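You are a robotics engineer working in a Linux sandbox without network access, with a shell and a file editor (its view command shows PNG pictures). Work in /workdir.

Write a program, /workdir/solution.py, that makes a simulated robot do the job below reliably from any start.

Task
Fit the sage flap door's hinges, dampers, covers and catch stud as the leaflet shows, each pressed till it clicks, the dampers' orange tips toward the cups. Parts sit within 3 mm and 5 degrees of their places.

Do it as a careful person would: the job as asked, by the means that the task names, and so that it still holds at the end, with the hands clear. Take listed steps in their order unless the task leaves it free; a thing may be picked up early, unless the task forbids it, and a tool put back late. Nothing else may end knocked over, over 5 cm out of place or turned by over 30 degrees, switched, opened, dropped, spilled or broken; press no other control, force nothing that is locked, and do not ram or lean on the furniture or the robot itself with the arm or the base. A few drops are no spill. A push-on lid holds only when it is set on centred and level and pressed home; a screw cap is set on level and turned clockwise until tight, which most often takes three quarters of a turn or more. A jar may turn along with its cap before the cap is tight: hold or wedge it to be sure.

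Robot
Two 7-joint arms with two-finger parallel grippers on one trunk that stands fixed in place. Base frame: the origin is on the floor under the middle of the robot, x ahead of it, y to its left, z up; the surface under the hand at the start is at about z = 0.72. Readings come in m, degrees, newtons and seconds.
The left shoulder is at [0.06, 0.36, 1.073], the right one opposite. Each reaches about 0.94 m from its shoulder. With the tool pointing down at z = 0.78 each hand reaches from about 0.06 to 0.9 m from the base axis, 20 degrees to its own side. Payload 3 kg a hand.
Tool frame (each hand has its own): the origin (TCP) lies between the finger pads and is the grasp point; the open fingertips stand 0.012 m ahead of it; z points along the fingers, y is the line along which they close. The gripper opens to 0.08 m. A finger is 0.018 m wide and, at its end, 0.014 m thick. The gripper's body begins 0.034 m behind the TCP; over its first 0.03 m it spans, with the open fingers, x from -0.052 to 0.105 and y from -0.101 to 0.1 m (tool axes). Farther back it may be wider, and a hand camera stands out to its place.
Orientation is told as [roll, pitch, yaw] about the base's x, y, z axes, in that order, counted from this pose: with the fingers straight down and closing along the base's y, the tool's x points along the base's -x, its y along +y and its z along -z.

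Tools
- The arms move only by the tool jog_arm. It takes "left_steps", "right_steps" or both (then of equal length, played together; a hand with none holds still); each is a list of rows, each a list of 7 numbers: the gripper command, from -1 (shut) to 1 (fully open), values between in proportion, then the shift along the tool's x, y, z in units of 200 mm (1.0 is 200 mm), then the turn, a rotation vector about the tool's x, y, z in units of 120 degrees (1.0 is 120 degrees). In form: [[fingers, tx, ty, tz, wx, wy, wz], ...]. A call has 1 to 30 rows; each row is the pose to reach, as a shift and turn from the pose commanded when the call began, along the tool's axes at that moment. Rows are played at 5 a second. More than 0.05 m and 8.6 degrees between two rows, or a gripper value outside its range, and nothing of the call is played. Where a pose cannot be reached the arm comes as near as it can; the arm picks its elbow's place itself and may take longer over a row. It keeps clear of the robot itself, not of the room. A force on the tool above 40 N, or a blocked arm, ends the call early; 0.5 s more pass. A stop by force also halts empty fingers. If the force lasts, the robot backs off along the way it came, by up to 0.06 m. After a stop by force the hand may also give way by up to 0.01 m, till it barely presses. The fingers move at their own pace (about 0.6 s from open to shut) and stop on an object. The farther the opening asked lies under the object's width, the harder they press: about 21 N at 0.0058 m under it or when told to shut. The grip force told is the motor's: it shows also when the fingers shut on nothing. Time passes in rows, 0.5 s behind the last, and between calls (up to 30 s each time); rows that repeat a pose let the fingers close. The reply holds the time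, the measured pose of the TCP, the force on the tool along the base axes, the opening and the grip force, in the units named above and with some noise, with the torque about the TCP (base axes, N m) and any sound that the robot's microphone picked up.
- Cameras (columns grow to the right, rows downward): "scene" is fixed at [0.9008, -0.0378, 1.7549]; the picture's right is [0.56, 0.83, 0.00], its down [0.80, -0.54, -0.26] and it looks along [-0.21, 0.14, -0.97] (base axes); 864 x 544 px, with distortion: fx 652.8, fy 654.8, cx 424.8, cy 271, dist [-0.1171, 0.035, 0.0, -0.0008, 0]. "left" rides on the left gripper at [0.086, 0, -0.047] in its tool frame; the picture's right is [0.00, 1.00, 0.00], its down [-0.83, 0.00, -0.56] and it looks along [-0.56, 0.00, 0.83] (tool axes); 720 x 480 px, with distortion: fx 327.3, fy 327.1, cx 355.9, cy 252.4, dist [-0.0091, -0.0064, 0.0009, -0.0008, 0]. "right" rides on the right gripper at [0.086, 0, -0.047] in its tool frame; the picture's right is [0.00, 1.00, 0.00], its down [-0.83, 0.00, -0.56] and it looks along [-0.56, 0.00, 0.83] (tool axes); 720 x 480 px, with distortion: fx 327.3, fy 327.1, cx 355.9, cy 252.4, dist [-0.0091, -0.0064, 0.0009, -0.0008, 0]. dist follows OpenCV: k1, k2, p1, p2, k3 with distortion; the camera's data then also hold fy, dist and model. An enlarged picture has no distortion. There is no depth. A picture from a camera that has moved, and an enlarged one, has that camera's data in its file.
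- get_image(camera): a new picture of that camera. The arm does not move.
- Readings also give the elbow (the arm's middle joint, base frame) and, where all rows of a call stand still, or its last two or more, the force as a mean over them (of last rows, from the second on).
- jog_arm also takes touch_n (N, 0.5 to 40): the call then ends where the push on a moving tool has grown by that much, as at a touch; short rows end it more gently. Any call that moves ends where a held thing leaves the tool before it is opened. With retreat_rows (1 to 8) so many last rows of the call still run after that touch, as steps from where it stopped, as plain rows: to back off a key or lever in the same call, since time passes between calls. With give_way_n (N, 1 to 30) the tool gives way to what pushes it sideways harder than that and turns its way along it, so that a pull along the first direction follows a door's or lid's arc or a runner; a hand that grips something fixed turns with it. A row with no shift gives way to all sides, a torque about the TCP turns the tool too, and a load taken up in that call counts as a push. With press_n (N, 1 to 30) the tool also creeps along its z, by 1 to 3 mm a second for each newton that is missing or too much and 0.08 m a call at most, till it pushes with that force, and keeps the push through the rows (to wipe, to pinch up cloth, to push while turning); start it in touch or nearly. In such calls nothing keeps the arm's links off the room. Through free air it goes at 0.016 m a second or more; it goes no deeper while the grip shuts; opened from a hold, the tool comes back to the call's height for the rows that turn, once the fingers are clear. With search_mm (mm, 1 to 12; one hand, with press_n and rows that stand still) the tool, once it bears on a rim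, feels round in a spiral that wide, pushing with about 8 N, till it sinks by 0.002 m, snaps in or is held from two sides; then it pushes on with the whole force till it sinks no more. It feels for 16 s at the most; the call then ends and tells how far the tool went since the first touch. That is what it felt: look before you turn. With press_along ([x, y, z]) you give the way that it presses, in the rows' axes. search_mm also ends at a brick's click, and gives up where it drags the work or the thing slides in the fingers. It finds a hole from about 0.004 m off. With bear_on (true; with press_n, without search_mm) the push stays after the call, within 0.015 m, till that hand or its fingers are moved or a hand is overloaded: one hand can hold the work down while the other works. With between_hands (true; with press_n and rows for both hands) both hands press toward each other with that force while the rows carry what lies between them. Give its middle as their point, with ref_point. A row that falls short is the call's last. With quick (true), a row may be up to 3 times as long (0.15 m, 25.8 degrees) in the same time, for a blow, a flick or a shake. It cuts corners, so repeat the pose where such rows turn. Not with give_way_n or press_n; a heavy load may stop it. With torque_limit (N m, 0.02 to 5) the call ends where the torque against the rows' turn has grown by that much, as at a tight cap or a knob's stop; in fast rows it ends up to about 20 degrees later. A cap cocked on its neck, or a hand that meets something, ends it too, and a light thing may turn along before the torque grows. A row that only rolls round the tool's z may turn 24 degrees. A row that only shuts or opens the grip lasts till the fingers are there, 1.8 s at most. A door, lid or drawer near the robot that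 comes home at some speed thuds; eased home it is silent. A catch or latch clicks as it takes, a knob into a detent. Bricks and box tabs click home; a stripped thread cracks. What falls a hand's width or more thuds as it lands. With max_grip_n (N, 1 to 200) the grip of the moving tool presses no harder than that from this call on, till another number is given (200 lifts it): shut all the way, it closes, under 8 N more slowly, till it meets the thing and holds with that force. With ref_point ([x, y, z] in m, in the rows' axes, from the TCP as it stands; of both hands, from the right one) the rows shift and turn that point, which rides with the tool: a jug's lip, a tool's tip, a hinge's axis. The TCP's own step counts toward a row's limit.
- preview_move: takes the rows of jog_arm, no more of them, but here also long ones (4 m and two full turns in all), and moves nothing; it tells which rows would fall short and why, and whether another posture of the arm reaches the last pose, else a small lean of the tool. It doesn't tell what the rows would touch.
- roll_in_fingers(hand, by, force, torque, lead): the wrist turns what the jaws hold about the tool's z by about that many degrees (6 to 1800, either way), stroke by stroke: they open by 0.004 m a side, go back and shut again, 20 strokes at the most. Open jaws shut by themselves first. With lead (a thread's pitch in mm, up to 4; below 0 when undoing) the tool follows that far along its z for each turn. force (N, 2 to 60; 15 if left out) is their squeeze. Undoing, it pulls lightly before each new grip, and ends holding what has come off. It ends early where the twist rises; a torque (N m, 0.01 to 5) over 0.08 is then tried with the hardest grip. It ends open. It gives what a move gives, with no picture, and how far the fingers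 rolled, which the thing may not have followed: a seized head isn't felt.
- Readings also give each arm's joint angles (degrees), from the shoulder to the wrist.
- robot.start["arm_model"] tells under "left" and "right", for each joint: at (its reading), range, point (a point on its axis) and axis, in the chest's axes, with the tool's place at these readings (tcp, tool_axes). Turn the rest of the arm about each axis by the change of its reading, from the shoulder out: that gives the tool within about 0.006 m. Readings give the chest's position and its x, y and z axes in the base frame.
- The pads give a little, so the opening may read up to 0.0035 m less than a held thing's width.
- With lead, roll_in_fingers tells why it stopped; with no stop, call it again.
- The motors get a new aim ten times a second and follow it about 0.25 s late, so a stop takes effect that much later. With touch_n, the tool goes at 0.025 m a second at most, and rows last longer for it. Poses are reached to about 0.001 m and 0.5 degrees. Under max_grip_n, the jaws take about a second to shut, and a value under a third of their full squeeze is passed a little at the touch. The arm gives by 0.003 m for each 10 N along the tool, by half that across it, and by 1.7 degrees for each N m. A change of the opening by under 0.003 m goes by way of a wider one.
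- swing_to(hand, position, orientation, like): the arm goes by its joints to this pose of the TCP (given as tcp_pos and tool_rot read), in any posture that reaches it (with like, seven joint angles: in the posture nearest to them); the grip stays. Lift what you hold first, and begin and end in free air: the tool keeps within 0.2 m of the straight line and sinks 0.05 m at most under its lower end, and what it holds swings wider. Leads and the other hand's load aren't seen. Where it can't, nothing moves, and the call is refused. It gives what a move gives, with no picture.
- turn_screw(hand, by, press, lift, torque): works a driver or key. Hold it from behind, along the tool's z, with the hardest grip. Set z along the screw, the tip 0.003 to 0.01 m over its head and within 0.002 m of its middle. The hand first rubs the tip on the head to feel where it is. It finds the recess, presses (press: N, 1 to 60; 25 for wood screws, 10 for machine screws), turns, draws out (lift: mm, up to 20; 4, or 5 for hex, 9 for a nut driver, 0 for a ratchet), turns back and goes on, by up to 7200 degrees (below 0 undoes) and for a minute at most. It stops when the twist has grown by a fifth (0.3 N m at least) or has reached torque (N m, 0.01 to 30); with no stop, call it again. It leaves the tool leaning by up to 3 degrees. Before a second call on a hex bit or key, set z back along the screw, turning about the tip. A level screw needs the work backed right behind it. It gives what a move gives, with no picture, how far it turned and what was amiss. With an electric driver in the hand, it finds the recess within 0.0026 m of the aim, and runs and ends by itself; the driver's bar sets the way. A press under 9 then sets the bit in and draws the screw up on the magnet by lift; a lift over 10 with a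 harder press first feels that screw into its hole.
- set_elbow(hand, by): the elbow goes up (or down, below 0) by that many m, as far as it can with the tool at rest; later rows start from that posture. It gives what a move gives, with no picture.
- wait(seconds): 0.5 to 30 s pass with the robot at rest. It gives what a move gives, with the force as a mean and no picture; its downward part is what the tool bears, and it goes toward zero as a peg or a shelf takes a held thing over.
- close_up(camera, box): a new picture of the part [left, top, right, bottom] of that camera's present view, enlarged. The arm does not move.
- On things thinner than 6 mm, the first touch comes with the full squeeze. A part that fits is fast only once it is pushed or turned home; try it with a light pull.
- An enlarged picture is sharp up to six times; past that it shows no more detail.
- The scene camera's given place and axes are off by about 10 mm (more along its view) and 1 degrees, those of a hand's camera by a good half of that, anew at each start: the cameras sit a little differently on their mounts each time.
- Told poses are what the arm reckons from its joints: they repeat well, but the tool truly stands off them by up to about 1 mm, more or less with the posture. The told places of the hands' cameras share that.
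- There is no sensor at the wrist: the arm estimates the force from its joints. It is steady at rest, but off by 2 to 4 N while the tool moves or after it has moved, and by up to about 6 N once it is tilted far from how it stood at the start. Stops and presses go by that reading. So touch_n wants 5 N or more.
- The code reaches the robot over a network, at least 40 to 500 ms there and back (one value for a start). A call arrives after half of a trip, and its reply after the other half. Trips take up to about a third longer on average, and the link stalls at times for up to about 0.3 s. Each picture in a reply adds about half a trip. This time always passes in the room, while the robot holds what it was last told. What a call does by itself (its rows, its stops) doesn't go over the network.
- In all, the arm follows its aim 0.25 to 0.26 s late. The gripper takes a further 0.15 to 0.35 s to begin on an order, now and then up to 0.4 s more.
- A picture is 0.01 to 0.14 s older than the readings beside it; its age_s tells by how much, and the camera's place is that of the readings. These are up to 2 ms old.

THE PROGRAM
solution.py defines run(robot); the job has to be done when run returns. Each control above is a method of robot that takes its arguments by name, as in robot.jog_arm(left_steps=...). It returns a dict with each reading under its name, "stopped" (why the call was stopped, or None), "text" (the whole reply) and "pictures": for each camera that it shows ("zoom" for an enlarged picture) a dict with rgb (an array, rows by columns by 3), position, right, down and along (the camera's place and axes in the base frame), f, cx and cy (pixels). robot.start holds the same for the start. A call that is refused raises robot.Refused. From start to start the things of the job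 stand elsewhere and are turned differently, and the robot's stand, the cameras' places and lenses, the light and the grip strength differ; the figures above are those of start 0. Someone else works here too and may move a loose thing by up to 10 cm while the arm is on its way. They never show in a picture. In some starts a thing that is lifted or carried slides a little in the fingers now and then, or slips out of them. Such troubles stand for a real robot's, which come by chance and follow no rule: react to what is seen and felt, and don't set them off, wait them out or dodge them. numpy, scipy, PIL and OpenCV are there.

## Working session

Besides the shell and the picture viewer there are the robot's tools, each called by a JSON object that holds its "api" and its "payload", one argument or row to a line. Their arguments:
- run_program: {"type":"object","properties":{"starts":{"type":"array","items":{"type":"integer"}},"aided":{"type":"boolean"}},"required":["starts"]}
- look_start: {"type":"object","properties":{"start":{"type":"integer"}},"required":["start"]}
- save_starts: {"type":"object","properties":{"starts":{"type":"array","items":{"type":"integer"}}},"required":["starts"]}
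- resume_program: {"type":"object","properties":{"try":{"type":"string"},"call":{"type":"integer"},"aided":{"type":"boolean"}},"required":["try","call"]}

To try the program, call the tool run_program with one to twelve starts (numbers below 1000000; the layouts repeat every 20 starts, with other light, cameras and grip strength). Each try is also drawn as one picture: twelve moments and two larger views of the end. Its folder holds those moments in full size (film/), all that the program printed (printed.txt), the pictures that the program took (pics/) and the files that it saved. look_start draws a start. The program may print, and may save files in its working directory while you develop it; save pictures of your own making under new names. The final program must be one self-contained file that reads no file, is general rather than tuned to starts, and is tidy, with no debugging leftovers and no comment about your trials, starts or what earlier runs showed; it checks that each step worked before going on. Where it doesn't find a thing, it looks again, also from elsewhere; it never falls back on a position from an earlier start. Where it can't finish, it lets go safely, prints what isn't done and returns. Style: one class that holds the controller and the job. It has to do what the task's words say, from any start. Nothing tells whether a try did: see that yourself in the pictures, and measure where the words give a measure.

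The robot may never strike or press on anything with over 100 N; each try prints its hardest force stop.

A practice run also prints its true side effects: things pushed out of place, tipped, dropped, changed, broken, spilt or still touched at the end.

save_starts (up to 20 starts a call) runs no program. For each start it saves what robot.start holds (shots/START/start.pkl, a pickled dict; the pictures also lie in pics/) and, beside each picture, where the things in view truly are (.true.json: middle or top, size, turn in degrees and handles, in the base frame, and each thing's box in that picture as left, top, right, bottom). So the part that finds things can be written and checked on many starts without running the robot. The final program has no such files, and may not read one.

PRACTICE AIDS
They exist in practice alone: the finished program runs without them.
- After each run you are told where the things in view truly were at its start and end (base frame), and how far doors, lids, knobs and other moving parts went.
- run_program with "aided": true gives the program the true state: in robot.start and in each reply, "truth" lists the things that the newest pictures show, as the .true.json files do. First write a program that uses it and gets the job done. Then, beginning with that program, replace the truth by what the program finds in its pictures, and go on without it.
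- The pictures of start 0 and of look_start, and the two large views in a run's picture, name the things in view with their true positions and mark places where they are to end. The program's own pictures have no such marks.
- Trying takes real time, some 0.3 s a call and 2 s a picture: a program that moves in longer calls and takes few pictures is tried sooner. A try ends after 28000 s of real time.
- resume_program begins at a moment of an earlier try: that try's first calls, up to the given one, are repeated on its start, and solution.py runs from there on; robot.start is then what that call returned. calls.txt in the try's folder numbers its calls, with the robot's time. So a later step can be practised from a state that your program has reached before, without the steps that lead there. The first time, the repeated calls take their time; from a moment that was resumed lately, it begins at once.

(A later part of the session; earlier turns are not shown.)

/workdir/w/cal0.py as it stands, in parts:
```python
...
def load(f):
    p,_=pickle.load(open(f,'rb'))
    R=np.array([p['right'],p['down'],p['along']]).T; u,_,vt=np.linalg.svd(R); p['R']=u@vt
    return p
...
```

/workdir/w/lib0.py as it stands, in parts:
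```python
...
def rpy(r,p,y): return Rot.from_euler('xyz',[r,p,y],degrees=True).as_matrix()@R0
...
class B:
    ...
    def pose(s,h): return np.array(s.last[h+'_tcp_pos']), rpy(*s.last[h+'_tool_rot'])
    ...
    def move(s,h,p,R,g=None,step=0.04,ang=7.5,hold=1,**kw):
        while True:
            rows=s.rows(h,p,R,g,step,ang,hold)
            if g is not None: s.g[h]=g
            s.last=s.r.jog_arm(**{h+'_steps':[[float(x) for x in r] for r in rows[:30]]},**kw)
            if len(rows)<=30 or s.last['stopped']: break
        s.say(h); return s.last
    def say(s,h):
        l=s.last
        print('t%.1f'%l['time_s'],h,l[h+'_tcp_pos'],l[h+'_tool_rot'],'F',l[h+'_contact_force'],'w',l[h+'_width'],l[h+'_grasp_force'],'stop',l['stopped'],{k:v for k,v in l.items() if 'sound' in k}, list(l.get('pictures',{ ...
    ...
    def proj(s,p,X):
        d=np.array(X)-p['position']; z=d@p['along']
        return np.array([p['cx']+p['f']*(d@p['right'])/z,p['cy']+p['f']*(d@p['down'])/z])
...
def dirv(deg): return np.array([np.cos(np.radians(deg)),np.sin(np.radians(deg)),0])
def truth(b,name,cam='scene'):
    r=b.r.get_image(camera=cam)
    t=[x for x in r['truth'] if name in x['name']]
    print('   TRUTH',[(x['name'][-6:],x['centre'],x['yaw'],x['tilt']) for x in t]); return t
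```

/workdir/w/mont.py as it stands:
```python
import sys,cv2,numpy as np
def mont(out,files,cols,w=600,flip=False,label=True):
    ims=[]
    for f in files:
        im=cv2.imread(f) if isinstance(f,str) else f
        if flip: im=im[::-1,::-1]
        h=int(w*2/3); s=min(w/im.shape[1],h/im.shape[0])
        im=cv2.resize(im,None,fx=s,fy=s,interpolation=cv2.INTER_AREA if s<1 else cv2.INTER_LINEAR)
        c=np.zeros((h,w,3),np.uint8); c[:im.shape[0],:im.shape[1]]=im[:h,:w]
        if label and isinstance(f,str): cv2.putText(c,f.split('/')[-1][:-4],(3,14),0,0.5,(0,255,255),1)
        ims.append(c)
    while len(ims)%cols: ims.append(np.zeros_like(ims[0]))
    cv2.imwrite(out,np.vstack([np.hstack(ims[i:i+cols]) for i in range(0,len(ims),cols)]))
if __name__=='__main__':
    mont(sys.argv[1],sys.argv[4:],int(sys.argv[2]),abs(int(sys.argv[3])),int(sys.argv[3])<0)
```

{"api": "run_program", "payload": {
  "starts": [0],
  "aided": true
}}

```text
start 0: the program ran to its end; ended at 47 s after 32 calls; force stops 0; side effects: none; picture: runs/006_start0/film.png
truly, at the start (base frame, m): sage flap door middle [0.725, 0.0, 0.731], turned -41.0 degrees; press-in hinge middle [0.464, 0.117, 0.746], turned -45.0 degrees; soft-close damper middle [0.555, -0.079, 0.731], turned -133.0 degrees; arm cover middle [0.451, -0.039, 0.727], turned -19.0 degrees; press-in hinge middle [0.556, 0.209, 0.746], turned -45.0 degrees; soft-close damper middle [0.584, -0.149, 0.731], turned -127.0 degrees; arm cover middle [0.76, -0.252, 0.727], turned -15.0 degrees; catch stud middle [0.347, 0.055, 0.73], turned -108.0 degrees
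truly, at the end (base frame, m): sage flap door middle [0.731, 0.007, 0.731], turned -41.0 degrees; press-in hinge middle [0.464, 0.117, 0.746], turned -45.0 degrees; soft-close damper middle [0.555, -0.079, 0.731], turned -133.0 degrees; arm cover middle [0.451, -0.039, 0.727], turned -19.0 degrees; press-in hinge middle [0.556, 0.209, 0.746], turned -45.0 degrees; soft-close damper middle [0.584, -0.149, 0.731], turned -127.0 degrees; arm cover middle [0.76, -0.252, 0.727], turned -15.0 degrees; catch stud middle [0.347, 0.055, 0.73], turned -108.0 degrees; flap door leaflet middle [0.938, 0.234, 0.794], turned -36.0 degrees; black leakage switch middle [1.142, -0.046, 0.761], turned -45.0 degrees; surge cartridge middle [1.011, -0.255, 0.732], turned -45.0 degrees; yellow socket breaker middle [1.109, -0.17, 0.761], turned -45.0 degrees
.938, 0.234, 0.794], -36.0, 0)]
t15.1 right [0.6591, -0.0764, 0.7394] [-0.2, 0.0, 49.0] F [1.3, 0.2, -1.8] w 0.04 0.0 stop None {} []
t16.7 right [0.6593, -0.0772, 0.8398] [-0.2, 0.0, 49.0] F [0.7, -0.9, 0.0] w 0.04 0.0 stop None {} []
t20.3 right [0.4005, -0.4499, 1.049] [0.2, 0.0, 0.1] F [2.0, 2.4, 0.0] w 0.04 0.1 stop None {} []
t24.5 left [0.6833, 0.1271, 0.8013] [0.1, 0.1, -41.1] F [-0.6, 1.4, -0.6] w 0.0 15.2 stop None {} []
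t27.6 left [0.6834, 0.1271, 0.7531] [0.1, 0.1, -41.1] F [-0.6, 1.5, 0.6] w 0.0 14.8 stop stopped in row 2 (left hand): the force on the tool changed by as much as was asked; the commanded pose now lies on the row's line, as far along as the tool got {} []
t29.2 left [0.6932, 0.119, 0.7533] [-0.2, -0.2, -40.8] F [-1.1, 1.1, -0.5] w 0.0 15.3 stop None {} []
   TRUTH [('p door', [0.731, 0.007, 0.731], -41.0, 0), ('eaflet', [0.938, 0.234, 0.794], -36.0, 0)]
t31.3 left [0.7011, 0.1113, 0.7531] [-0.2, -0.2, -40.8] F [-2.4, 2.3, 3.6] w 0.0 14.9 stop None {} []
   TRUTH [('p door', [0.731, 0.007, 0.731], -41.0, 0), ('eaflet', [0.938, 0.234, 0.794], -36.0, 0)]
t33.3 left [0.7107, 0.104, 0.7532] [0.3, -0.1, -41.3] F [-0.6, 0.7, 0.3] w 0.0 15.1 stop None {} []
   TRUTH [('p door', [0.731, 0.007, 0.731], -41.0, 0), ('eaflet', [0.938, 0.234, 0.794], -36.0, 0)]
t35.4 left [0.7194, 0.0953, 0.7531] [0.2, 0.4, -40.8] F [-0.1, 0.6, -0.6] w 0.0 15.6 stop None {} []
   TRUTH [('p door', [0.731, 0.007, 0.731], -41.0, 0), ('eaflet', [0.938, 0.234, 0.794], -36.0, 0)]
t37.5 left [0.7285, 0.0875, 0.7531] [-0.2, -0.2, -41.3] F [-1.7, 2.1, 0.0] w 0.0 14.7 stop None {} []
   TRUTH [('p door', [0.731, 0.007, 0.731], -41.0, 0), ('eaflet', [0.938, 0.234, 0.794], -36.0, 0)]
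t39.6 left [0.7382, 0.0803, 0.7532] [-0.2, -0.2, -40.8] F [-0.9, 1.1, -1.3] w 0.0 14.7 stop None {} []
   TRUTH [('p door', [0.731, 0.007, 0.731], -41.0, 0), ('eaflet', [0.938, 0.234, 0.794], -36.0, 0)]
t41.7 left [0.747, 0.0717, 0.7535] [0.2, 0.4, -40.8] F [-0.9, 1.3, 0.8] w 0.0 15.1 stop None {} []
   TRUTH [('p door', [0.731, 0.007, 0.731], -41.0, 0), ('eaflet', [0.938, 0.234, 0.794], -36.0, 0)]
t43.8 left [0.7558, 0.0647, 0.7532] [0.2, 0.0, -41.3] F [-1.5, 1.3, 0.0] w 0.0 15.1 stop None {} []
   TRUTH [('p door', [0.731, 0.007, 0.731], -41.0, 0), ('eaflet', [0.938, 0.234, 0.794], -36.0, 0)]
t45.4 left [0.7546, 0.0657, 0.7535] [0.2, 0.0, -41.3] F [0.1, 1.3, 0.9] w 0.0 15.4 stop None {} []
t47.0 left [0.7546, 0.0661, 0.8526] [-0.2, -0.2, -41.2] F [0.2, 1.6, 0.0] w 0.0 15.5 stop None {} []
```

```bash
cd /workdir && grep -v TRUTH runs/006_start0/printed.txt | head -10 | cut -c1-150; grep TRUTH runs/006_start0/printed.txt | head -6 | cut -c1-60
```

```text
t2.4 left [0.3994, 0.4501, 1.0496] [0.0, 0.1, 0.0] F [0.2, 1.3, 0.3] w 0.0801 0.2 stop None {} []
t4.9 right [0.6561, -0.0793, 0.7907] [0.1, 0.2, 49.0] F [0.4, -0.4, -0.9] w 0.04 0.0 stop None {} []
t8.0 right [0.6569, -0.0795, 0.7397] [0.0, 0.1, 49.0] F [1.1, 0.3, 0.8] w 0.04 0.1 stop None {} []
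t9.4 right [0.6603, -0.0757, 0.7393] [0.1, -0.4, 49.0] F [1.1, -0.7, 0.4] w 0.04 0.0 stop None {} []
t11.2 right [0.6635, -0.0724, 0.7397] [-0.2, 0.2, 48.9] F [-6.4, -5.3, 3.1] w 0.04 0.4 stop None {} []
t13.3 right [0.6661, -0.0691, 0.7394] [-0.2, 0.0, 49.0] F [0.0, -0.8, 0.1] w 0.04 0.1 stop stopped in row 3 (right hand): the force on the tool change
t15.1 right [0.6591, -0.0764, 0.7394] [-0.2, 0.0, 49.0] F [1.3, 0.2, -1.8] w 0.04 0.0 stop None {} []
t16.7 right [0.6593, -0.0772, 0.8398] [-0.2, 0.0, 49.0] F [0.7, -0.9, 0.0] w 0.04 0.0 stop None {} []
t20.3 right [0.4005, -0.4499, 1.049] [0.2, 0.0, 0.1] F [2.0, 2.4, 0.0] w 0.04 0.1 stop None {} []
t24.5 left [0.6833, 0.1271, 0.8013] [0.1, 0.1, -41.1] F [-0.6, 1.4, -0.6] w 0.0 15.2 stop None {} []
   TRUTH [('p door', [0.725, 0.0, 0.731], -41.0, 0), ('eafle
   TRUTH [('p door', [0.728, 0.003, 0.731], -41.0, 0), ('eaf
   TRUTH [('p door', [0.731, 0.007, 0.731], -41.0, 0), ('eaf
   TRUTH [('p door', [0.731, 0.007, 0.731], -41.0, 0), ('eaf
   TRUTH [('p door', [0.731, 0.007, 0.731], -41.0, 0), ('eaf
   TRUTH [('p door', [0.731, 0.007, 0.731], -41.0, 0), ('eaf
```

```bash
cd /workdir && cat w/lib0.py > solution.py; cat >> solution.py <<'EOF'
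def run(robot):
    b=B(robot)
    c=np.array([0.725,0,0.741]); ex=dirv(-41); ey=dirv(49)
    b.move('right',[0.4,-0.45,1.05],rpy(0,0,0))
    h='left'; R=rpy(0,0,-41)
    P=c-0.116*ex+0.0685*ey
    b.move(h,P+[0,0,0.06],R,g=-1,hold=4)
    r=b.move(h,P+[0,0,0.005],R,touch_n=8)
    d=np.array([[1,0,0,0,0,0,0]])
    for v,n in [(-ey,3),(ex,7)]:
      for k in range(n):
        u=R.T@v*0.012/0.2
        b.last=robot.jog_arm(left_steps=[[-1,*map(float,u*j/4),0,0,0] for j in (1,2,3,4)]); b.say(h)
        truth(b,'flap door' if 0 else 'sage')
        if b.last['stopped']: break
    p,R=b.pose(h)
    b.move(h,p-0.001*ex,R)
    b.move(h,p-0.001*ex+[0,0,0.1],R)
EOF
```

```text
(no output)
```

{"api": "run_program", "payload": {
  "starts": [0],
  "aided": true
}}

```text
start 0: the program ran to its end; ended at 31 s after 23 calls; force stops 1, the hardest at 40 N; side effects: none; picture: runs/007_start0/film.png
truly, at the start (base frame, m): sage flap door middle [0.725, 0.0, 0.731], turned -41.0 degrees; press-in hinge middle [0.464, 0.117, 0.746], turned -45.0 degrees; soft-close damper middle [0.555, -0.079, 0.731], turned -133.0 degrees; arm cover middle [0.451, -0.039, 0.727], turned -19.0 degrees; press-in hinge middle [0.556, 0.209, 0.746], turned -45.0 degrees; soft-close damper middle [0.584, -0.149, 0.731], turned -127.0 degrees; arm cover middle [0.76, -0.252, 0.727], turned -15.0 degrees; catch stud middle [0.347, 0.055, 0.73], turned -108.0 degrees
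truly, at the end (base frame, m): sage flap door middle [0.747, -0.064, 0.731], turned -41.0 degrees; press-in hinge middle [0.464, 0.117, 0.746], turned -45.0 degrees; soft-close damper middle [0.555, -0.079, 0.731], turned -133.0 degrees; arm cover middle [0.451, -0.039, 0.727], turned -19.0 degrees; press-in hinge middle [0.556, 0.209, 0.746], turned -45.0 degrees; soft-close damper middle [0.584, -0.149, 0.731], turned -127.0 degrees; arm cover middle [0.76, -0.252, 0.727], turned -15.0 degrees; flap door leaflet middle [0.938, 0.234, 0.794], turned -36.0 degrees; surge cartridge middle [1.011, -0.255, 0.732], turned -45.0 degrees
t2.6 right [0.4004, -0.4502, 1.0496] [0.1, 0.0, 0.0] F [2.2, -0.1, -0.6] w 0.0801 0.0 stop None {} []
t5.7 left [0.6823, 0.1281, 0.8011] [0.2, -0.1, -40.8] F [-0.7, 2.0, 0.4] w 0.0 15.5 stop None {} []
t8.9 left [0.6824, 0.1273, 0.7461] [-0.1, 0.0, -41.2] F [-1.1, 0.9, 0.2] w 0.0 15.2 stop None {} []
t10.5 left [0.676, 0.1206, 0.7477] [0.1, -0.2, -41.0] F [3.8, 5.3, 2.0] w 0.0 15.0 stop None {} []
   TRUTH [('p door', [0.723, -0.002, 0.731], -40.0, 0)]
t12.6 left [0.6683, 0.1122, 0.7476] [0.0, -0.1, -41.0] F [2.2, 6.2, 1.5] w 0.0 15.4 stop None {} []
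   TRUTH [('p door', [0.719, -0.008, 0.731], -38.0, 0)]
t14.7 left [0.6599, 0.1028, 0.7478] [0.0, -0.1, -41.0] F [1.2, 8.3, 4.6] w 0.0 15.5 stop None {} []
   TRUTH [('p door', [0.715, -0.015, 0.731], -36.0, 0)]
t16.7 left [0.6667, 0.0949, 0.7465] [-0.1, 0.2, -41.0] F [-4.3, 7.7, 2.1] w 0.0 15.0 stop None {} []
   TRUTH [('p door', [0.716, -0.02, 0.731], -36.0, 0)]
t18.8 left [0.6759, 0.0869, 0.7467] [-0.1, 0.1, -41.0] F [-3.1, 5.2, 0.8] w 0.0 15.3 stop None {} []
   TRUTH [('p door', [0.722, -0.029, 0.731], -37.0, 0)]
t20.9 left [0.6847, 0.0789, 0.7465] [0.0, 0.1, -41.0] F [-4.7, 6.9, 2.4] w 0.0 15.2 stop None {} []
   TRUTH [('p door', [0.729, -0.037, 0.731], -38.0, 0)]
t23.0 left [0.6945, 0.0706, 0.7466] [-0.1, 0.1, -41.1] F [-5.5, 6.3, 0.4] w 0.0 15.6 stop None {} []
   TRUTH [('p door', [0.736, -0.046, 0.731], -40.0, 0)]
t25.1 left [0.7034, 0.0625, 0.7469] [-0.1, 0.0, -41.1] F [-4.6, 6.1, 1.8] w 0.0 15.7 stop None {} []
   TRUTH [('p door', [0.742, -0.055, 0.731], -41.0, 0)]
t27.3 left [0.7111, 0.0567, 0.7465] [0.0, 0.1, -41.2] F [-0.9, 2.8, 0.2] w 0.0003 0.4 stop stopped in row 4 (left hand): the force on the tool passed its limit at 40 N (the readings are from after the stop); the commanded pose is now the measured one {} []
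   TRUTH [('p door', [0.747, -0.064, 0.731], -41.0, 0)]
t29.0 left [0.7097, 0.0569, 0.7457] [-0.1, 0.1, -41.2] F [0.6, 1.0, -1.0] w 0.0 0.0 stop None {} []
t30.6 left [0.7109, 0.0575, 0.8473] [-0.1, 0.1, -41.2] F [-0.4, 0.8, -0.3] w 0.0 0.1 stop None {} []
```

```bash
cd /workdir && ls runs/007_start0/film; python3 w/mont.py w/a.png 1 900 runs/007_start0/film/11*.png
```

```text
00_0s.png
01_6s.png
02_11s.png
03_13s.png
04_15s.png
05_17s.png
06_19s.png
07_21s.png
08_23s.png
09_25s.png
10_28s.png
11_31s.png
```

View /workdir/w/a.png

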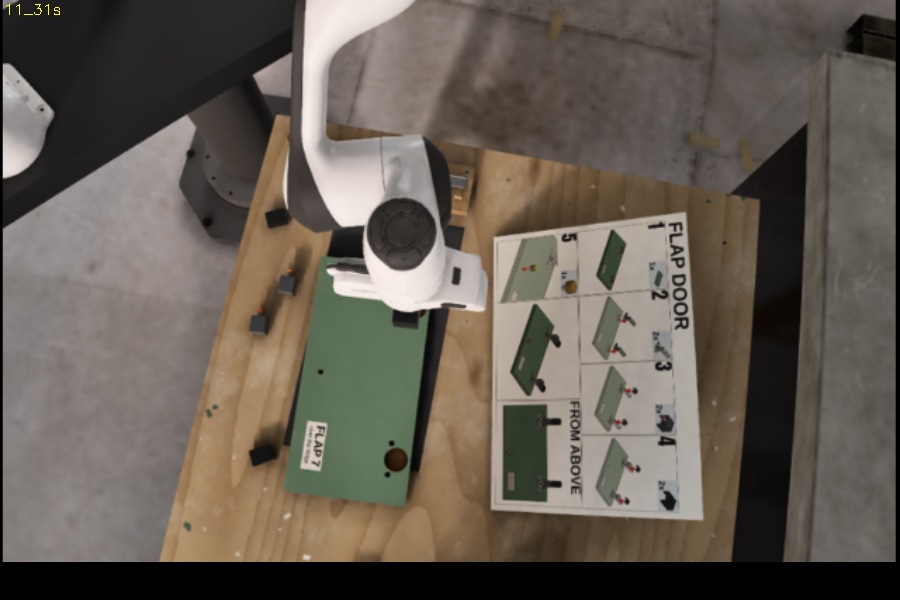

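```bash
mkdir -p /workdir/src && cd /workdir && cat > src/a_geom.py <<'EOF'
import itertools

import cv2
import numpy as np
from scipy.spatial.transform import Rotation

MM = 0.001
UP = np.array([0.0, 0.0, 1.0])


# ---------------------------------------------------------------- poses (4 x 4 matrices)

def pose(position=(0, 0, 0), roll=0.0, pitch=0.0, yaw=0.0):
    matrix = np.eye(4)
    matrix[:3, :3] = Rotation.from_euler("xyz", [roll, pitch, yaw], degrees=True).as_matrix()
    matrix[:3, 3] = position
    return matrix


def twist(vector):
    """The pose given by a shift (m) and a rotation vector (rad)."""
    matrix = np.eye(4)
    matrix[:3, :3] = cv2.Rodrigues(np.asarray(vector[3:], float))[0]
    matrix[:3, 3] = vector[:3]
    return matrix


def untwist(matrix):
    return np.r_[matrix[:3, 3], Rotation.from_matrix(matrix[:3, :3]).as_rotvec()]


def inverse(matrix):
    result = np.eye(4)
    result[:3, :3] = matrix[:3, :3].T
    result[:3, 3] = -matrix[:3, :3].T @ matrix[:3, 3]
    return result


def apply(matrix, points):
    return np.asarray(points, float) @ matrix[:3, :3].T + matrix[:3, 3]


def shifted(matrix, by):
    return pose(by) @ matrix


def yaw_of(matrix):
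    return np.degrees(np.arctan2(matrix[1, 0] - matrix[0, 1], matrix[0, 0] + matrix[1, 1]))


def gap(a, b):
    """Distance (m) and angle (degrees) between two poses."""
    change = untwist(inverse(a) @ b)
    return np.linalg.norm(change[:3]), np.degrees(np.linalg.norm(change[3:]))


def unit(vectors):
    vectors = np.asarray(vectors, float)
    return vectors / np.maximum(np.linalg.norm(vectors, axis=-1, keepdims=True), 1e-12)


# ---------------------------------------------------------------- shapes

class Shape:
    """Convex pieces, given in mm, with sample points along the edges that a camera can see."""

    def __init__(self, spacing=1.5):
        self.spacing = spacing
        self.samples = np.zeros((0, 14))  # point, tangent, the two face normals, fillet, crease
        self.solids = []                  # (normals, offsets) of each piece
        self.corners = []                 # vertices of each piece

    def edge(self, start, end, first, second, fillet=0.0, crease=True, count=None):
        start, end = np.asarray(start, float), np.asarray(end, float)
        count = count or max(1, round(np.linalg.norm(end - start) / self.spacing))
        points = start + np.outer((np.arange(count) + 0.5) / count, end - start)
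        rest = np.r_[unit(end - start), unit(first), unit(second), fillet * MM, crease]
        self.samples = np.vstack([self.samples, np.c_[points * MM, np.tile(rest, (count, 1))]])

    def box(self, x, y, z, fillet=0.0, creases=True, edges=True):
        low, high = np.array([x, y, z], float).min(1), np.array([x, y, z], float).max(1)
        axes = np.eye(3)
        self.solids.append((np.vstack([axes, -axes]), np.r_[high, -low] * MM))
        self.corners.append(np.array(list(itertools.product(*zip(low, high)))) * MM)
        middle, half = (low + high) / 2, (high - low) / 2 - fillet
        for along, s, t in itertools.product(range(3 * edges), (-1, 1), (-1, 1)):
            first, second = s * axes[along - 1], t * axes[along - 2]
            centre = middle + half * (first + second)
            self.edge(centre - half * axes[along], centre + half * axes[along],
                      first, second, fillet, creases)
        return self

    def lathe(self, origin, profile, axis=2, sides=24, creases=True):
        """A turned piece; profile holds (height, radius) pairs from the bottom to the top."""
        w, u, v = np.roll(np.eye(3), -axis, axis=0)

        def radial(k):
            return u * np.cos(2 * np.pi * k / sides) + v * np.sin(2 * np.pi * k / sides)

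        def point(level, k):
            return np.asarray(origin) + w * profile[level][0] + radial(k) * profile[level][1]

        def normal(band, k):
            if band < 0 or band == len(profile) - 1:
                return -w if band < 0 else w
            rise, widening = np.subtract(profile[band + 1], profile[band])
            return unit(radial(k) * rise - w * widening)

        for level, k in itertools.product(range(len(profile)), range(sides)):
            self.edge(point(level, k), point(level, k + 1),
                      normal(level - 1, k + 0.5), normal(level, k + 0.5), crease=creases)
            if level + 1 < len(profile):
                self.edge(point(level, k), point(level + 1, k),
                          normal(level, k - 0.5), normal(level, k + 0.5), crease=False)
        corners = np.array([point(level, k) for level in range(len(profile))
                            for k in range(sides)]) * MM
        normals = np.array([w, -w] + [radial(k * sides / 12) for k in range(12)])
        self.solids.append((normals, (corners @ normals.T).max(0)))
        self.corners.append(corners)
        return self

    def hole(self, centre, radius, sides=24):
        """The rim of a hole in a level face."""
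        angles = 2 * np.pi * np.arange(sides + 1) / sides
        rim = np.c_[np.cos(angles), np.sin(angles), 0 * angles] * radius
        for a, b in zip(rim, rim[1:]):
            self.edge(centre + a, centre + b, UP, -a - b, count=max(1, round(radius / 8)))
        return self

    def hides(self, points, eye):
        """Which points (own frame) lie behind one of the pieces, seen from eye."""
        rays = unit(eye - points)
        hidden = np.zeros(len(points), bool)
        for normals, offsets in self.solids:
            room = offsets - 0.15 * MM - points @ normals.T
            rate = rays @ normals.T
            rate[np.abs(rate) < 1e-9] = 1e-9
            enter = np.where(rate < 0, room / rate, 0).max(1)
            leave = np.where(rate > 0, room / rate, np.inf).min(1)
            hidden |= np.maximum(enter, 0) < leave
        return hidden

    def outline(self, eye, samples=None):
        """Indices, points and tangents of the edge samples that face eye (own frame)."""
        point, tangent, first, second, (fillet, crease) = (
            *np.split(self.samples[:, :12], 4, axis=1), self.samples[:, 12:].T)
        ray = unit(eye - point)
        a, b = (first * ray).sum(1), (second * ray).sum(1)
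        rim = a * b <= 0
        bulge = np.where(rim[:, None], first * np.abs(b)[:, None] + second * np.abs(a)[:, None],
                         first + second)
        point = point + unit(bulge) * fillet[:, None]
        shown = np.flatnonzero(rim | ((a > 0) & (crease > 0)))
        if samples is not None:
            return samples, point[samples], tangent[samples]
        shown = shown[~self.hides(point[shown], eye)]
        return shown, point[shown], tangent[shown]


# ---------------------------------------------------------------- pictures

class View:
    """An undistorted picture with its camera's pose, and the edge strength in it."""

    def __init__(self, picture, correction=np.eye(4), cover=()):
        self.rgb, self.f = picture["rgb"], picture["f"]
        self.centre = np.array([picture["cx"], picture["cy"]])
        self.size = np.array(self.rgb.shape[1::-1])
        axes = np.array([picture["right"], picture["down"], picture["along"]]).T
        self.told = np.eye(4)
        self.told[:3, :3] = Rotation.from_matrix(axes).as_matrix()
        self.told[:3, 3] = picture["position"]
        self.pose = self.told @ correction
        self.cover = list(cover)  # (shape, pose) of what may stand in the way
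        self.gradients = {}

    def project(self, points):
        local = apply(inverse(self.pose), points)
        return self.centre + self.f * local[..., :2] / np.maximum(local[..., 2:], 1e-3)

    def scale(self, point):
        """Pixels to the metre at that point."""
        return self.f / max(apply(inverse(self.pose), point)[2], 1e-3)

    def inside(self, pixels, margin=3):
        return ((pixels > margin) & (pixels < self.size - 1 - margin)).all(-1)

    def ground(self, pixels, height):
        """Where the rays through these pixels meet a level plane."""
        flat = (np.asarray(pixels, float) - self.centre) / self.f
        rays = np.concatenate([flat, np.ones_like(flat[..., :1])], -1) @ self.pose[:3, :3].T
        return self.pose[:3, 3] + rays * (height - self.pose[2, 3]) / rays[..., 2:]

    def gradient(self, blur):
        """Slopes of log brightness and of two colour ratios, scaled to read as steps."""
        blur = max(1.0, 2 ** (round(2 * np.log2(blur)) / 2))
        if blur not in self.gradients:
            red, green, blue = cv2.split(np.log(self.rgb.astype(np.float32) + 14))
            planes = cv2.merge([(red + green + blue) / 3, 1.3 * (red - blue),
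                                2.0 * (green - (red + blue) / 2)])
            planes = cv2.GaussianBlur(planes, (0, 0), blur) * (2.5 * blur / 8)
            self.gradients[blur] = cv2.Sobel(planes, -1, 1, 0), cv2.Sobel(planes, -1, 0, 1)
        return self.gradients[blur]

    def strength(self, pixels, normals, blur):
        """Edge strength at pixels (points by tries by 2): across each normal, less that along."""
        where = np.ascontiguousarray(pixels, np.float32)
        gx, gy = (cv2.remap(g, where, None, cv2.INTER_LINEAR) for g in self.gradient(blur))
        nx, ny = (normals[:, k, None, None].astype(np.float32) for k in (0, 1))
        across, along = gx * nx + gy * ny, gy * nx - gx * ny
        return np.maximum(np.sqrt((across ** 2).sum(2)) - np.sqrt((along ** 2).sum(2)), 0)

    def edges(self, shape, at):
        """The shape's visible edge samples: indices, points (own frame), pixels and normals."""
        eye = self.pose[:3, 3]
        index, points, tangents = shape.outline(apply(inverse(at), eye))
        world = apply(at, points)
        pixels = self.project(world)
        run = self.project(apply(at, points + 1e-4 * tangents)) - pixels
        keep = self.inside(pixels)
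        keep &= np.linalg.norm(run, axis=1) > 0.3e-4 * self.scale(at[:3, 3])
        for other, where in self.cover:
            back = inverse(where)
            keep &= ~other.hides(apply(back, world), apply(back, eye))
        normals = unit(run[:, ::-1] * [-1, 1])
        return index[keep], points[keep], pixels[keep], normals[keep]

    def match(self, shape, at, reach):
        """Pairs each visible edge sample with the likeliest picture edge within reach (m)."""
        index, points, pixels, normals = self.edges(shape, at)
        if not len(index):
            return index, points, pixels, normals, np.zeros(0)
        span = max(reach * self.scale(apply(at, points.mean(0))), 2.5)
        offsets = np.linspace(-span, span, 25)
        value = self.strength(pixels[:, None] + offsets[:, None] * normals[:, None],
                              normals, span / 6)
        before, here, after = value[:, :-2], value[:, 1:-1], value[:, 2:]
        worth = (here > before) * (here >= after) * here / (here + 0.15)
        best = (worth * np.exp(-1.5 * (offsets[1:-1] / span) ** 2)).argmax(1)
        before, here, after, worth = (v[np.arange(len(best)), best]
                                      for v in (before, here, after, worth))
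        fine = np.clip(0.5 * (after - before) / np.maximum(2 * here - before - after, 1e-6), -1, 1)
        found = offsets[best + 1] + fine * (offsets[1] - offsets[0])
        return index, points, pixels + found[:, None] * normals, normals, worth
EOF
cat > w/dev.py <<'EOF'
import sys,pickle,glob,json
sys.path.insert(0,'/workdir/w')
import numpy as np,cv2
for _f in sorted(glob.glob('/workdir/src/[a-c]_*.py')): exec(compile(open(_f).read(),_f,'exec'))
from mont import mont
np.set_printoptions(precision=2,suppress=True,linewidth=170)
def draw(v,items,k=1):
    im=np.ascontiguousarray(v.rgb[:,:,::-1])
    im=(255*(im/255.)**0.7).astype(np.uint8)
    for sh,T in items:
        _,_,px,n=v.edges(sh,T)
        for p in px: cv2.circle(im,(int(p[0]*16),int(p[1]*16)),16*k,(0,255,0),-1,cv2.LINE_AA,4)
    return im
EOF
cat > w/geo1.py <<'EOF'
from dev import *
from scipy.optimize import least_squares
def hinge(g):
    s=Shape(); 
    s.box((-g['aw'],g['aw']),(g['a0'],g['a1']),(g['az0'],g['az1']),0.7)
    for k in('r0','r1','r2'): s.box((-g['rw'],g['rw']),(g[k]-g['rt'],g[k]+g['rt']),(g['az1']-1,g['rz']),0.3)
    for k in(-1,1): s.box((k*g['w0'],k*g['w1']),(g['wy0'],g['wy1']),(0,g['wz']),0.4)
    s.lathe((0,0,0),[(-3,g['cr']),(g['cz'],g['cr'])]); s.hole(np.array([0,0,g['cz']]),g['ci'])
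    s.box((-g['kw'],g['kw']),(g['k0'],g['k1']),(g['kz0'],g['kz1']),2,creases=False)
    s.box((-40,40),(-40,100),(-10,0),edges=False)
    return s
H=dict(aw=9,a0=4,a1=77,az0=11,az1=23,r0=6,r1=37,r2=74,rt=1,rw=9.3,rz=26,w0=15.5,w1=31,wy0=-17.3,wy1=-1.7,wz=2,cr=17.3,cz=1,ci=15,kw=7,k0=-1,k1=12,kz0=7,kz1=20)
def damper(g):
    s=Shape(1.0); s.box((-g['w'],g['w']),(-g['l'],g['l']),(0,g['h']),g['f'],creases=False)
    for k in(-1,1): s.box((k*g['li'],k*g['lo']),(-g['ll'],g['ll']),(-g['lh'],0),creases=False)
    s.lathe((0,0,g['rz']),[(-g['t1'],g['rr']),(-g['l'],g['rr'])],axis=1,creases=False,sides=12)
    s.lathe((0,0,g['rz']),[(-g['t0'],g['tr']-1),(-g['t0']+1,g['tr']),(-g['t1']-1,g['tr']),(-g['t1'],g['tr']-1)],axis=1,creases=False,sides=12)
    return s
D=dict(w=12,l=13.5,h=15,f=1.5,li=9.4,lo=12,ll=13.5,lh=8,rz=9,rr=2.7,t0=25.5,t1=21.5,tr=4)
def cover(g):
    s=Shape(1.0); s.box((-g['w'],g['w']),(-g['l'],g['l']),(0,g['h']),g['f'],creases=False)
    for k in(-1,1): s.box((k*g['li'],k*g['lo']),(-g['ll'],g['ll']),(-g['lh'],0),creases=False)
    return s
C=dict(w=12,l=16.5,h=4,f=1.5,li=9.4,lo=12,ll=16.5,lh=11,rz=9)
def solve(fn,G,T,files,corr,name,reaches=(3,2,1.5,1,0.7,0.5,0.4)):
    V=[View(pickle.load(open(f,'rb'))[0],corr) for f in files]; base=[v.pose.copy() for v in V]
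    keys=list(G); g0=np.array([G[k] for k in keys],float); g=g0.copy(); off=np.zeros((len(V),2)); n=len(g)
    for it,reach in enumerate([4,3]+[r for r in reaches for _ in range(2)]):
        sh=fn(dict(zip(keys,g))); shs=[]
        for j in range(n):
            for e in (0.002,-0.002):
                s2=fn(dict(zip(keys,g+e*np.eye(n)[j])))
                if len(s2.samples)==len(sh.samples): break
            shs.append((s2,e))
        A=[];b=[];W=[]
        for i,v in enumerate(V):
            v.pose=base[i]@twist(np.r_[off[i]*MM,0,0,0,0])
            idx,P,q,nr,w=v.match(sh,T,reach*MM); eye=apply(inverse(T),v.pose[:3,3]); sc=v.scale(T[:3,3])*MM
            res=lambda T,P:((v.project(apply(T,P))-q)*nr).sum(1)/sc
            r=res(T,P); J=np.zeros((len(r),6+n+2*len(V)))
            for j in range(6): J[:,j]=(res(T@twist(np.eye(6)[j]*1e-5),P)-r)/(1e-2 if j<3 else np.degrees(1e-5))
            for j,(s2,e) in enumerate(shs):
                if len(s2.samples)==len(sh.samples): J[:,6+j]=(res(T,s2.outline(eye,idx)[1])-r)/e
            J[:,6+n+2*i:8+n+2*i]=-nr
            A.append(J);b.append(r);W.append(w/(1+(r/(reach*0.3))**2))
        A=np.vstack(A);b=np.concatenate(b);W=np.concatenate(W)
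        pr=np.r_[1e-3*np.ones(6),np.ones(n)*(1000 if it<3 else 0.3),np.ones(2*len(V))*(1 if it>3 else 20)]; cur=np.r_[np.zeros(6),g-g0,off.ravel()]
        d=-np.linalg.solve(A.T@(A*W[:,None])+np.diag(pr),A.T@(W*b)+pr*cur)
        T=T@twist(np.r_[d[:3]*MM,np.radians(d[3:6])]); g=g+d[6:6+n]; off+=d[6+n:].reshape(-1,2)
    print(name,T[:3,3]*1e3,Rotation.from_matrix(T[:3,:3]).as_euler('xyz',degrees=True),'rms',np.sqrt((W*b*b).sum()/W.sum()),'off',off.ravel()); print({k:round(float(x),2) for k,x in zip(keys,g)})
    return [draw(v,[(sh,T)])[::-1,::-1] for v in V]
if __name__=='__main__':
    cl=twist(np.load('w/cal0_left.npy')[:6]); cr=twist(np.load('w/cal0_right.npy')[:6]); R='runs/003_start0/'
    a=solve(hinge,H,pose([0.464,0.117,0.739],yaw=-45)@pose([0,-0.0305,0]),sorted(glob.glob(R+'h?.pkl')),cl,'hinge')
    b=solve(damper,D,pose([0.584,-0.149,0.728],yaw=-127)@pose([0,0.006,0]),sorted(glob.glob(R+'d?.pkl')),cr,'damper')
    c=solve(cover,C,pose([0.76,-0.252,0.731],yaw=-15),sorted(glob.glob(R+'c?.pkl')),cr,'cover')
    mont('w/a.png',[a[0],a[1],a[2],a[5],b[1],b[2],b[3],c[1],c[3]],3,600)
EOF
PYTHONPATH=w python3 w/geo1.py
```

```text
Traceback (most recent call last):
  File "/workdir/w/geo1.py", line 1, in <module>
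    from dev import *
  File "/workdir/w/dev.py", line 3, in <module>
    import numpy as np,cv2
ModuleNotFoundError: No module named 'cv2'
```

View /workdir/w/a.png

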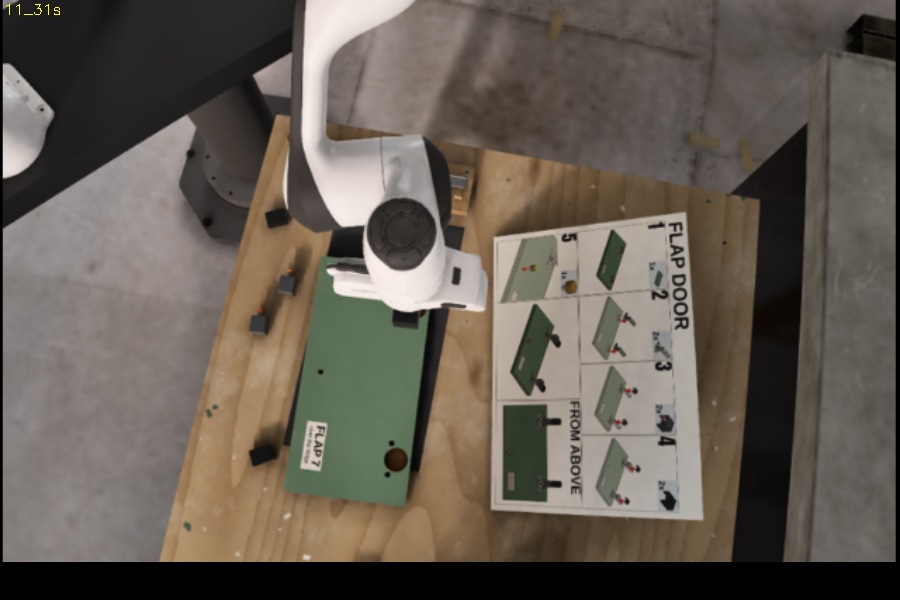

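```bash
cd /workdir && time python3 w/geo1.py
```

```text
hinge [440.64  96.47 739.35] [  0.64   0.27 -45.02] rms 0.10779685893606239 off [ 0.51  0.14  0.01  0.04 -0.11  0.   -0.15  0.37  0.12  0.02 -0.23  0.25  0.04  0.43]
{'aw': 8.55, 'a0': 5.5, 'a1': 78.14, 'az0': 16.38, 'az1': 22.32, 'r0': 6.71, 'r1': 37.96, 'r2': 74.47, 'rt': 0.7, 'rw': 9.03, 'rz': 24.69, 'w0': 14.87, 'w1': 30.82, 'wy0': -17.46, 'wy1': -0.95, 'wz': 0.21, 'cr': 17.36, 'cz': 0.18, 'ci': 15.43, 'kw': 6.54, 'k0': -0.21, 'k1': 12.0, 'kz0': 7.12, 'kz1': 19.99}
damper [ 589.67 -153.57  728.2 ] [  -0.32    0.18 -127.48] rms 0.0676089999045673 off [ 0.06 -0.12 -0.11  0.05  0.09 -0.08 -0.06 -0.04]
{'w': 12.02, 'l': 13.32, 'h': 15.0, 'f': 1.75, 'li': 9.44, 'lo': 12.2, 'll': 13.57, 'lh': 8.69, 'rz': 9.4, 'rr': 2.57, 't0': 25.64, 't1': 21.43, 'tr': 4.03}
cover [ 760.5  -253.16  731.04] [  0.14  -0.01 -15.52] rms 0.03274002794322929 off [ 0.19 -0.22 -0.11 -0.05  0.19 -0.09 -0.09  0.17]
{'w': 12.11, 'l': 16.39, 'h': 3.9, 'f': 1.58, 'li': 9.41, 'lo': 12.17, 'll': 16.47, 'lh': 10.85, 'rz': 9.0}
real	0m13.622s
user	0m14.639s
sys	0m0.573s
```

View /workdir/w/a.png

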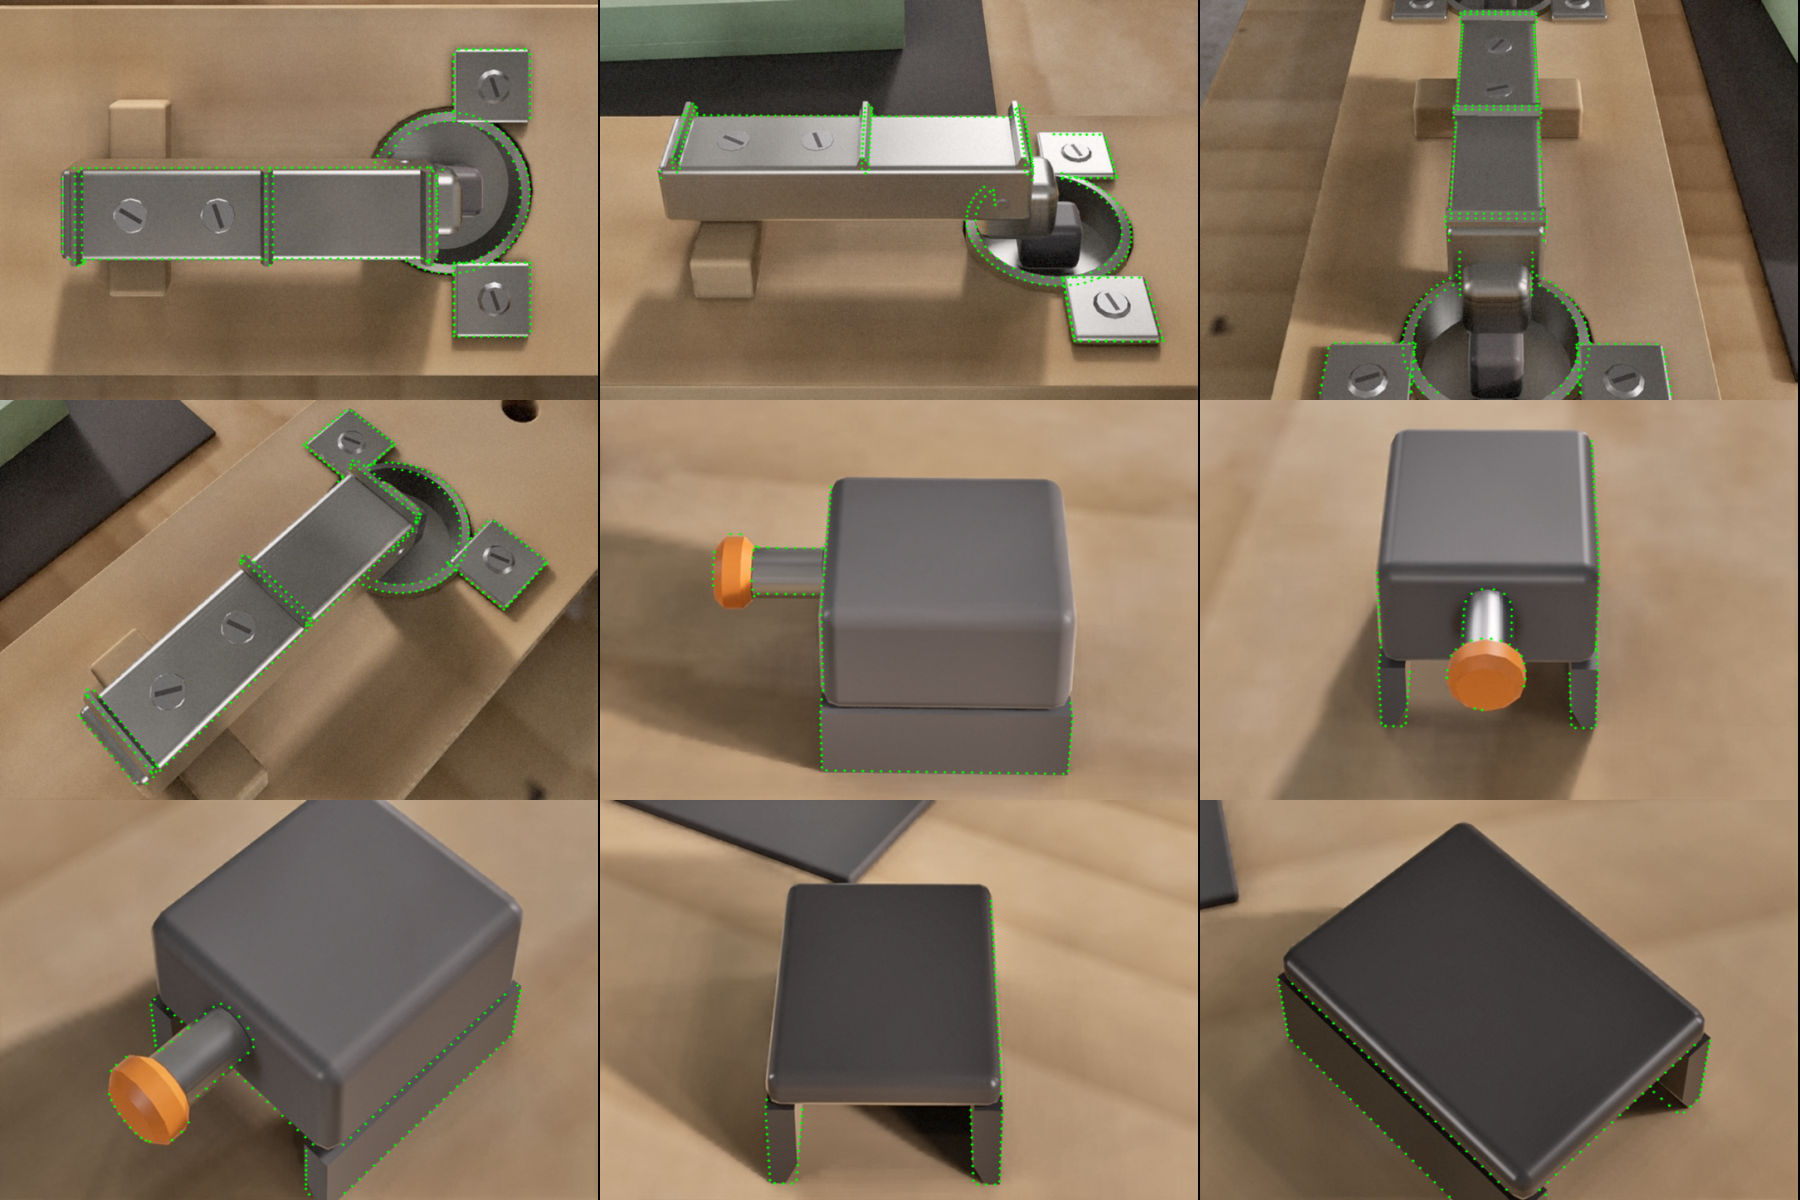

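```bash
cd /workdir && python3 - <<'EOF'
s=open('src/a_geom.py').read()
a=s.index('class Shape:'); b=s.index('    def lathe(')
s=s[:a]+'''class Shape:
    """Convex pieces, given in mm, with sample points along the edges that a camera can see."""

    def __init__(self, spacing=1.5):
        self.spacing = spacing
        self.samples = np.zeros((0, 15))  # point, tangent, two face normals, fillet, crease, piece
        self.solids = []                  # (normals, offsets) of each piece
        self.corners = []                 # vertices of each piece

    def edge(self, start, end, first, second, fillet=0.0, crease=True):
        count = max(1, round(np.linalg.norm(end - start) / self.spacing))
        points = start + np.outer((np.arange(count) + 0.5) / count, end - start)
        rest = np.r_[unit(end - start), unit(first), unit(second),
                     fillet * MM, crease, len(self.solids)]
        self.samples = np.vstack([self.samples, np.c_[points * MM, np.tile(rest, (count, 1))]])

    def solid(self, corners, normals):
        self.corners.append(corners * MM)
        self.solids.append((normals, (corners @ normals.T).max(0) * MM))
        return self

    def prism(self, section, span, axis=2, fillet=0.0, creases=True, edges=True):
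        """A convex section, in the two other axes, drawn out along an axis."""
        along = np.eye(3)[axis]
        ring = np.insert(np.array(section, float), axis, 0, axis=1)
        faces = unit(np.cross(np.roll(ring, -1, 0) - ring, along))
        faces *= np.sign(faces[0] @ (ring[0] - ring.mean(0)))
        before = np.roll(faces, 1, 0)
        core = ring - fillet * (faces + before) / (1 + (faces * before).sum(1, keepdims=True))
        low, high = core + along * (min(span) + fillet), core + along * (max(span) - fillet)
        for k in range(len(ring) * edges):
            self.edge(low[k], high[k], before[k], faces[k], fillet, creases)
            self.edge(low[k - 1], low[k], before[k], -along, fillet, creases)
            self.edge(high[k - 1], high[k], before[k], along, fillet, creases)
        return self.solid(np.vstack([ring + along * end for end in span]),
                          np.vstack([faces, along, -along]))

    def box(self, x, y, z, **options):
        return self.prism([(x[0], y[0]), (x[1], y[0]), (x[1], y[1]), (x[0], y[1])], z, **options)

'''+s[b:]
a=s.index('        corners = np.array([point(level'); b=s.index('    def hole(')
s=s[:a]+'''        return self.solid(
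            np.array([point(level, k) for level in range(len(profile)) for k in range(sides)]),
            np.array([w, -w] + [radial(k * sides / 12) for k in range(12)]))

'''+s[b:]
s=s.replace("UP, -a - b, count=max(1, round(radius / 8)))\n        return self","UP, -a - b)\n        self.samples[self.samples[:, 14] == len(self.solids), 14] = -1\n        return self")
s=s.replace("def hides(self, points, eye):","def hides(self, points, eye, owners=-1):").replace("for normals, offsets in self.solids:","for piece, (normals, offsets) in enumerate(self.solids):").replace("hidden |= np.maximum(enter, 0) < leave","hidden |= (np.maximum(enter, 0) < leave) & (owners != piece)")
s=s.replace("(fillet, crease) = (","(fillet, crease, piece) = (").replace("self.hides(point[shown], eye)]","self.hides(point[shown], eye, piece[shown])]")
open('src/a_geom.py','w').write(s)
s=open('w/geo1.py').read()
s=s.replace("(g['az0'],g['az1']),0.7)","(g['az0'],g['az1']),fillet=0.8)").replace("s.box((-g['rw'],g['rw']),(g[k]-g['rt'],g[k]+g['rt']),(g['az1']-1,g['rz']),0.3)","s.prism([(g[k]-g['rt'],g['az1']),(g[k]+g['rt'],g['az1']),(g[k]+g['ru'],g['rz']),(g[k]-g['ru'],g['rz'])],(-g['rw'],g['rw']),axis=0)")
s=s.replace(",0.4)\n",",fillet=0.4)\n").replace(",2,creases",",fillet=2,creases").replace(",g['f'],creases",",fillet=g['f'],creases")
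s=s.replace("s.box((k*g['li'],k*g['lo']),(-g['ll'],g['ll']),(-g['lh'],0),creases=False)","s.prism([(k*g['li'],0),(k*g['lo'],0),(k*g['lo'],-g['lh']),(k*g['lb'],-g['lh']),(k*g['li'],-g['lc'])],(-g['ll'],g['ll']),axis=1,creases=False)")
s=s.replace("lh=8,","lh=8.5,lb=10.8,lc=6.5,").replace("lh=11,","lh=11,lb=10.8,lc=9,")
s=s.replace("H=dict(aw=9,a0=4,a1=77,az0=11,az1=23,r0=6,r1=37,r2=74,rt=1,rw=9.3,rz=26","H=dict(aw=9,a0=5,a1=78.5,az0=11,az1=23,r0=7,r1=38,r2=75.5,rt=1.3,ru=0.4,rw=9.3,rz=26").replace("pose([0.464,0.117,0.739],yaw=-45)@pose([0,-0.0305,0])","pose([0.4406,0.0965,0.738],yaw=-45)").replace("[4,3]+[r","[2,2]+[r").replace("reaches=(3,2,","reaches=(2,1.5,")
s=s.replace("pose([0.584,-0.149,0.728],yaw=-127)@pose([0,0.006,0])","pose([0.5897,-0.1536,0.728],yaw=-127.5)").replace("[0.76,-0.252,0.731]","[0.7605,-0.2532,0.731]").replace("[a[0],a[1],a[2],a[5],b[1],b[2],b[3],c[1],c[3]],3,600","[a[0],a[1],a[2],a[5],b[2],c[3]],3,600")
open('w/geo1.py','w').write(s)
EOF
python3 w/geo1.py
```

```text
hinge [440.54  96.39 738.5 ] [  0.02  -0.06 -45.  ] rms 0.0883577894676976 off [ 0.36  0.05 -0.25 -0.39 -0.08 -0.18 -0.11  0.25  0.03  0.1   0.02  0.23 -0.03  0.28]
{'aw': 8.82, 'a0': 5.04, 'a1': 78.23, 'az0': 9.82, 'az1': 22.8, 'r0': 7.45, 'r1': 38.27, 'r2': 75.11, 'rt': 1.09, 'ru': 0.46, 'rw': 9.01, 'rz': 26.19, 'w0': 14.96, 'w1': 30.79, 'wy0': -17.37, 'wy1': -0.97, 'wz': 0.8, 'cr': 17.33, 'cz': 0.82, 'ci': 15.41, 'kw': 7.62, 'k0': -0.25, 'k1': 12.0, 'kz0': 7.66, 'kz1': 20.01}
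damper [ 589.72 -153.59  728.33] [  -0.33    0.09 -127.47] rms 0.0447415639294351 off [ 0.05 -0.12 -0.15  0.12  0.11 -0.07 -0.11  0.  ]
{'w': 12.08, 'l': 13.4, 'h': 14.34, 'f': 2.12, 'li': 9.29, 'lo': 12.21, 'll': 13.56, 'lh': 8.76, 'lb': 10.82, 'lc': 6.31, 'rz': 9.19, 'rr': 2.83, 't0': 25.64, 't1': 21.44, 'tr': 4.0}
cover [ 760.48 -253.15  730.92] [  0.17   0.08 -15.53] rms 0.042142043520089954 off [ 0.11 -0.33 -0.   -0.06  0.19 -0.17 -0.07  0.15]
{'w': 11.99, 'l': 16.24, 'h': 4.06, 'f': 1.22, 'li': 9.28, 'lo': 12.14, 'll': 16.48, 'lh': 10.84, 'lb': 10.84, 'lc': 8.61, 'rz': 9.0}
```

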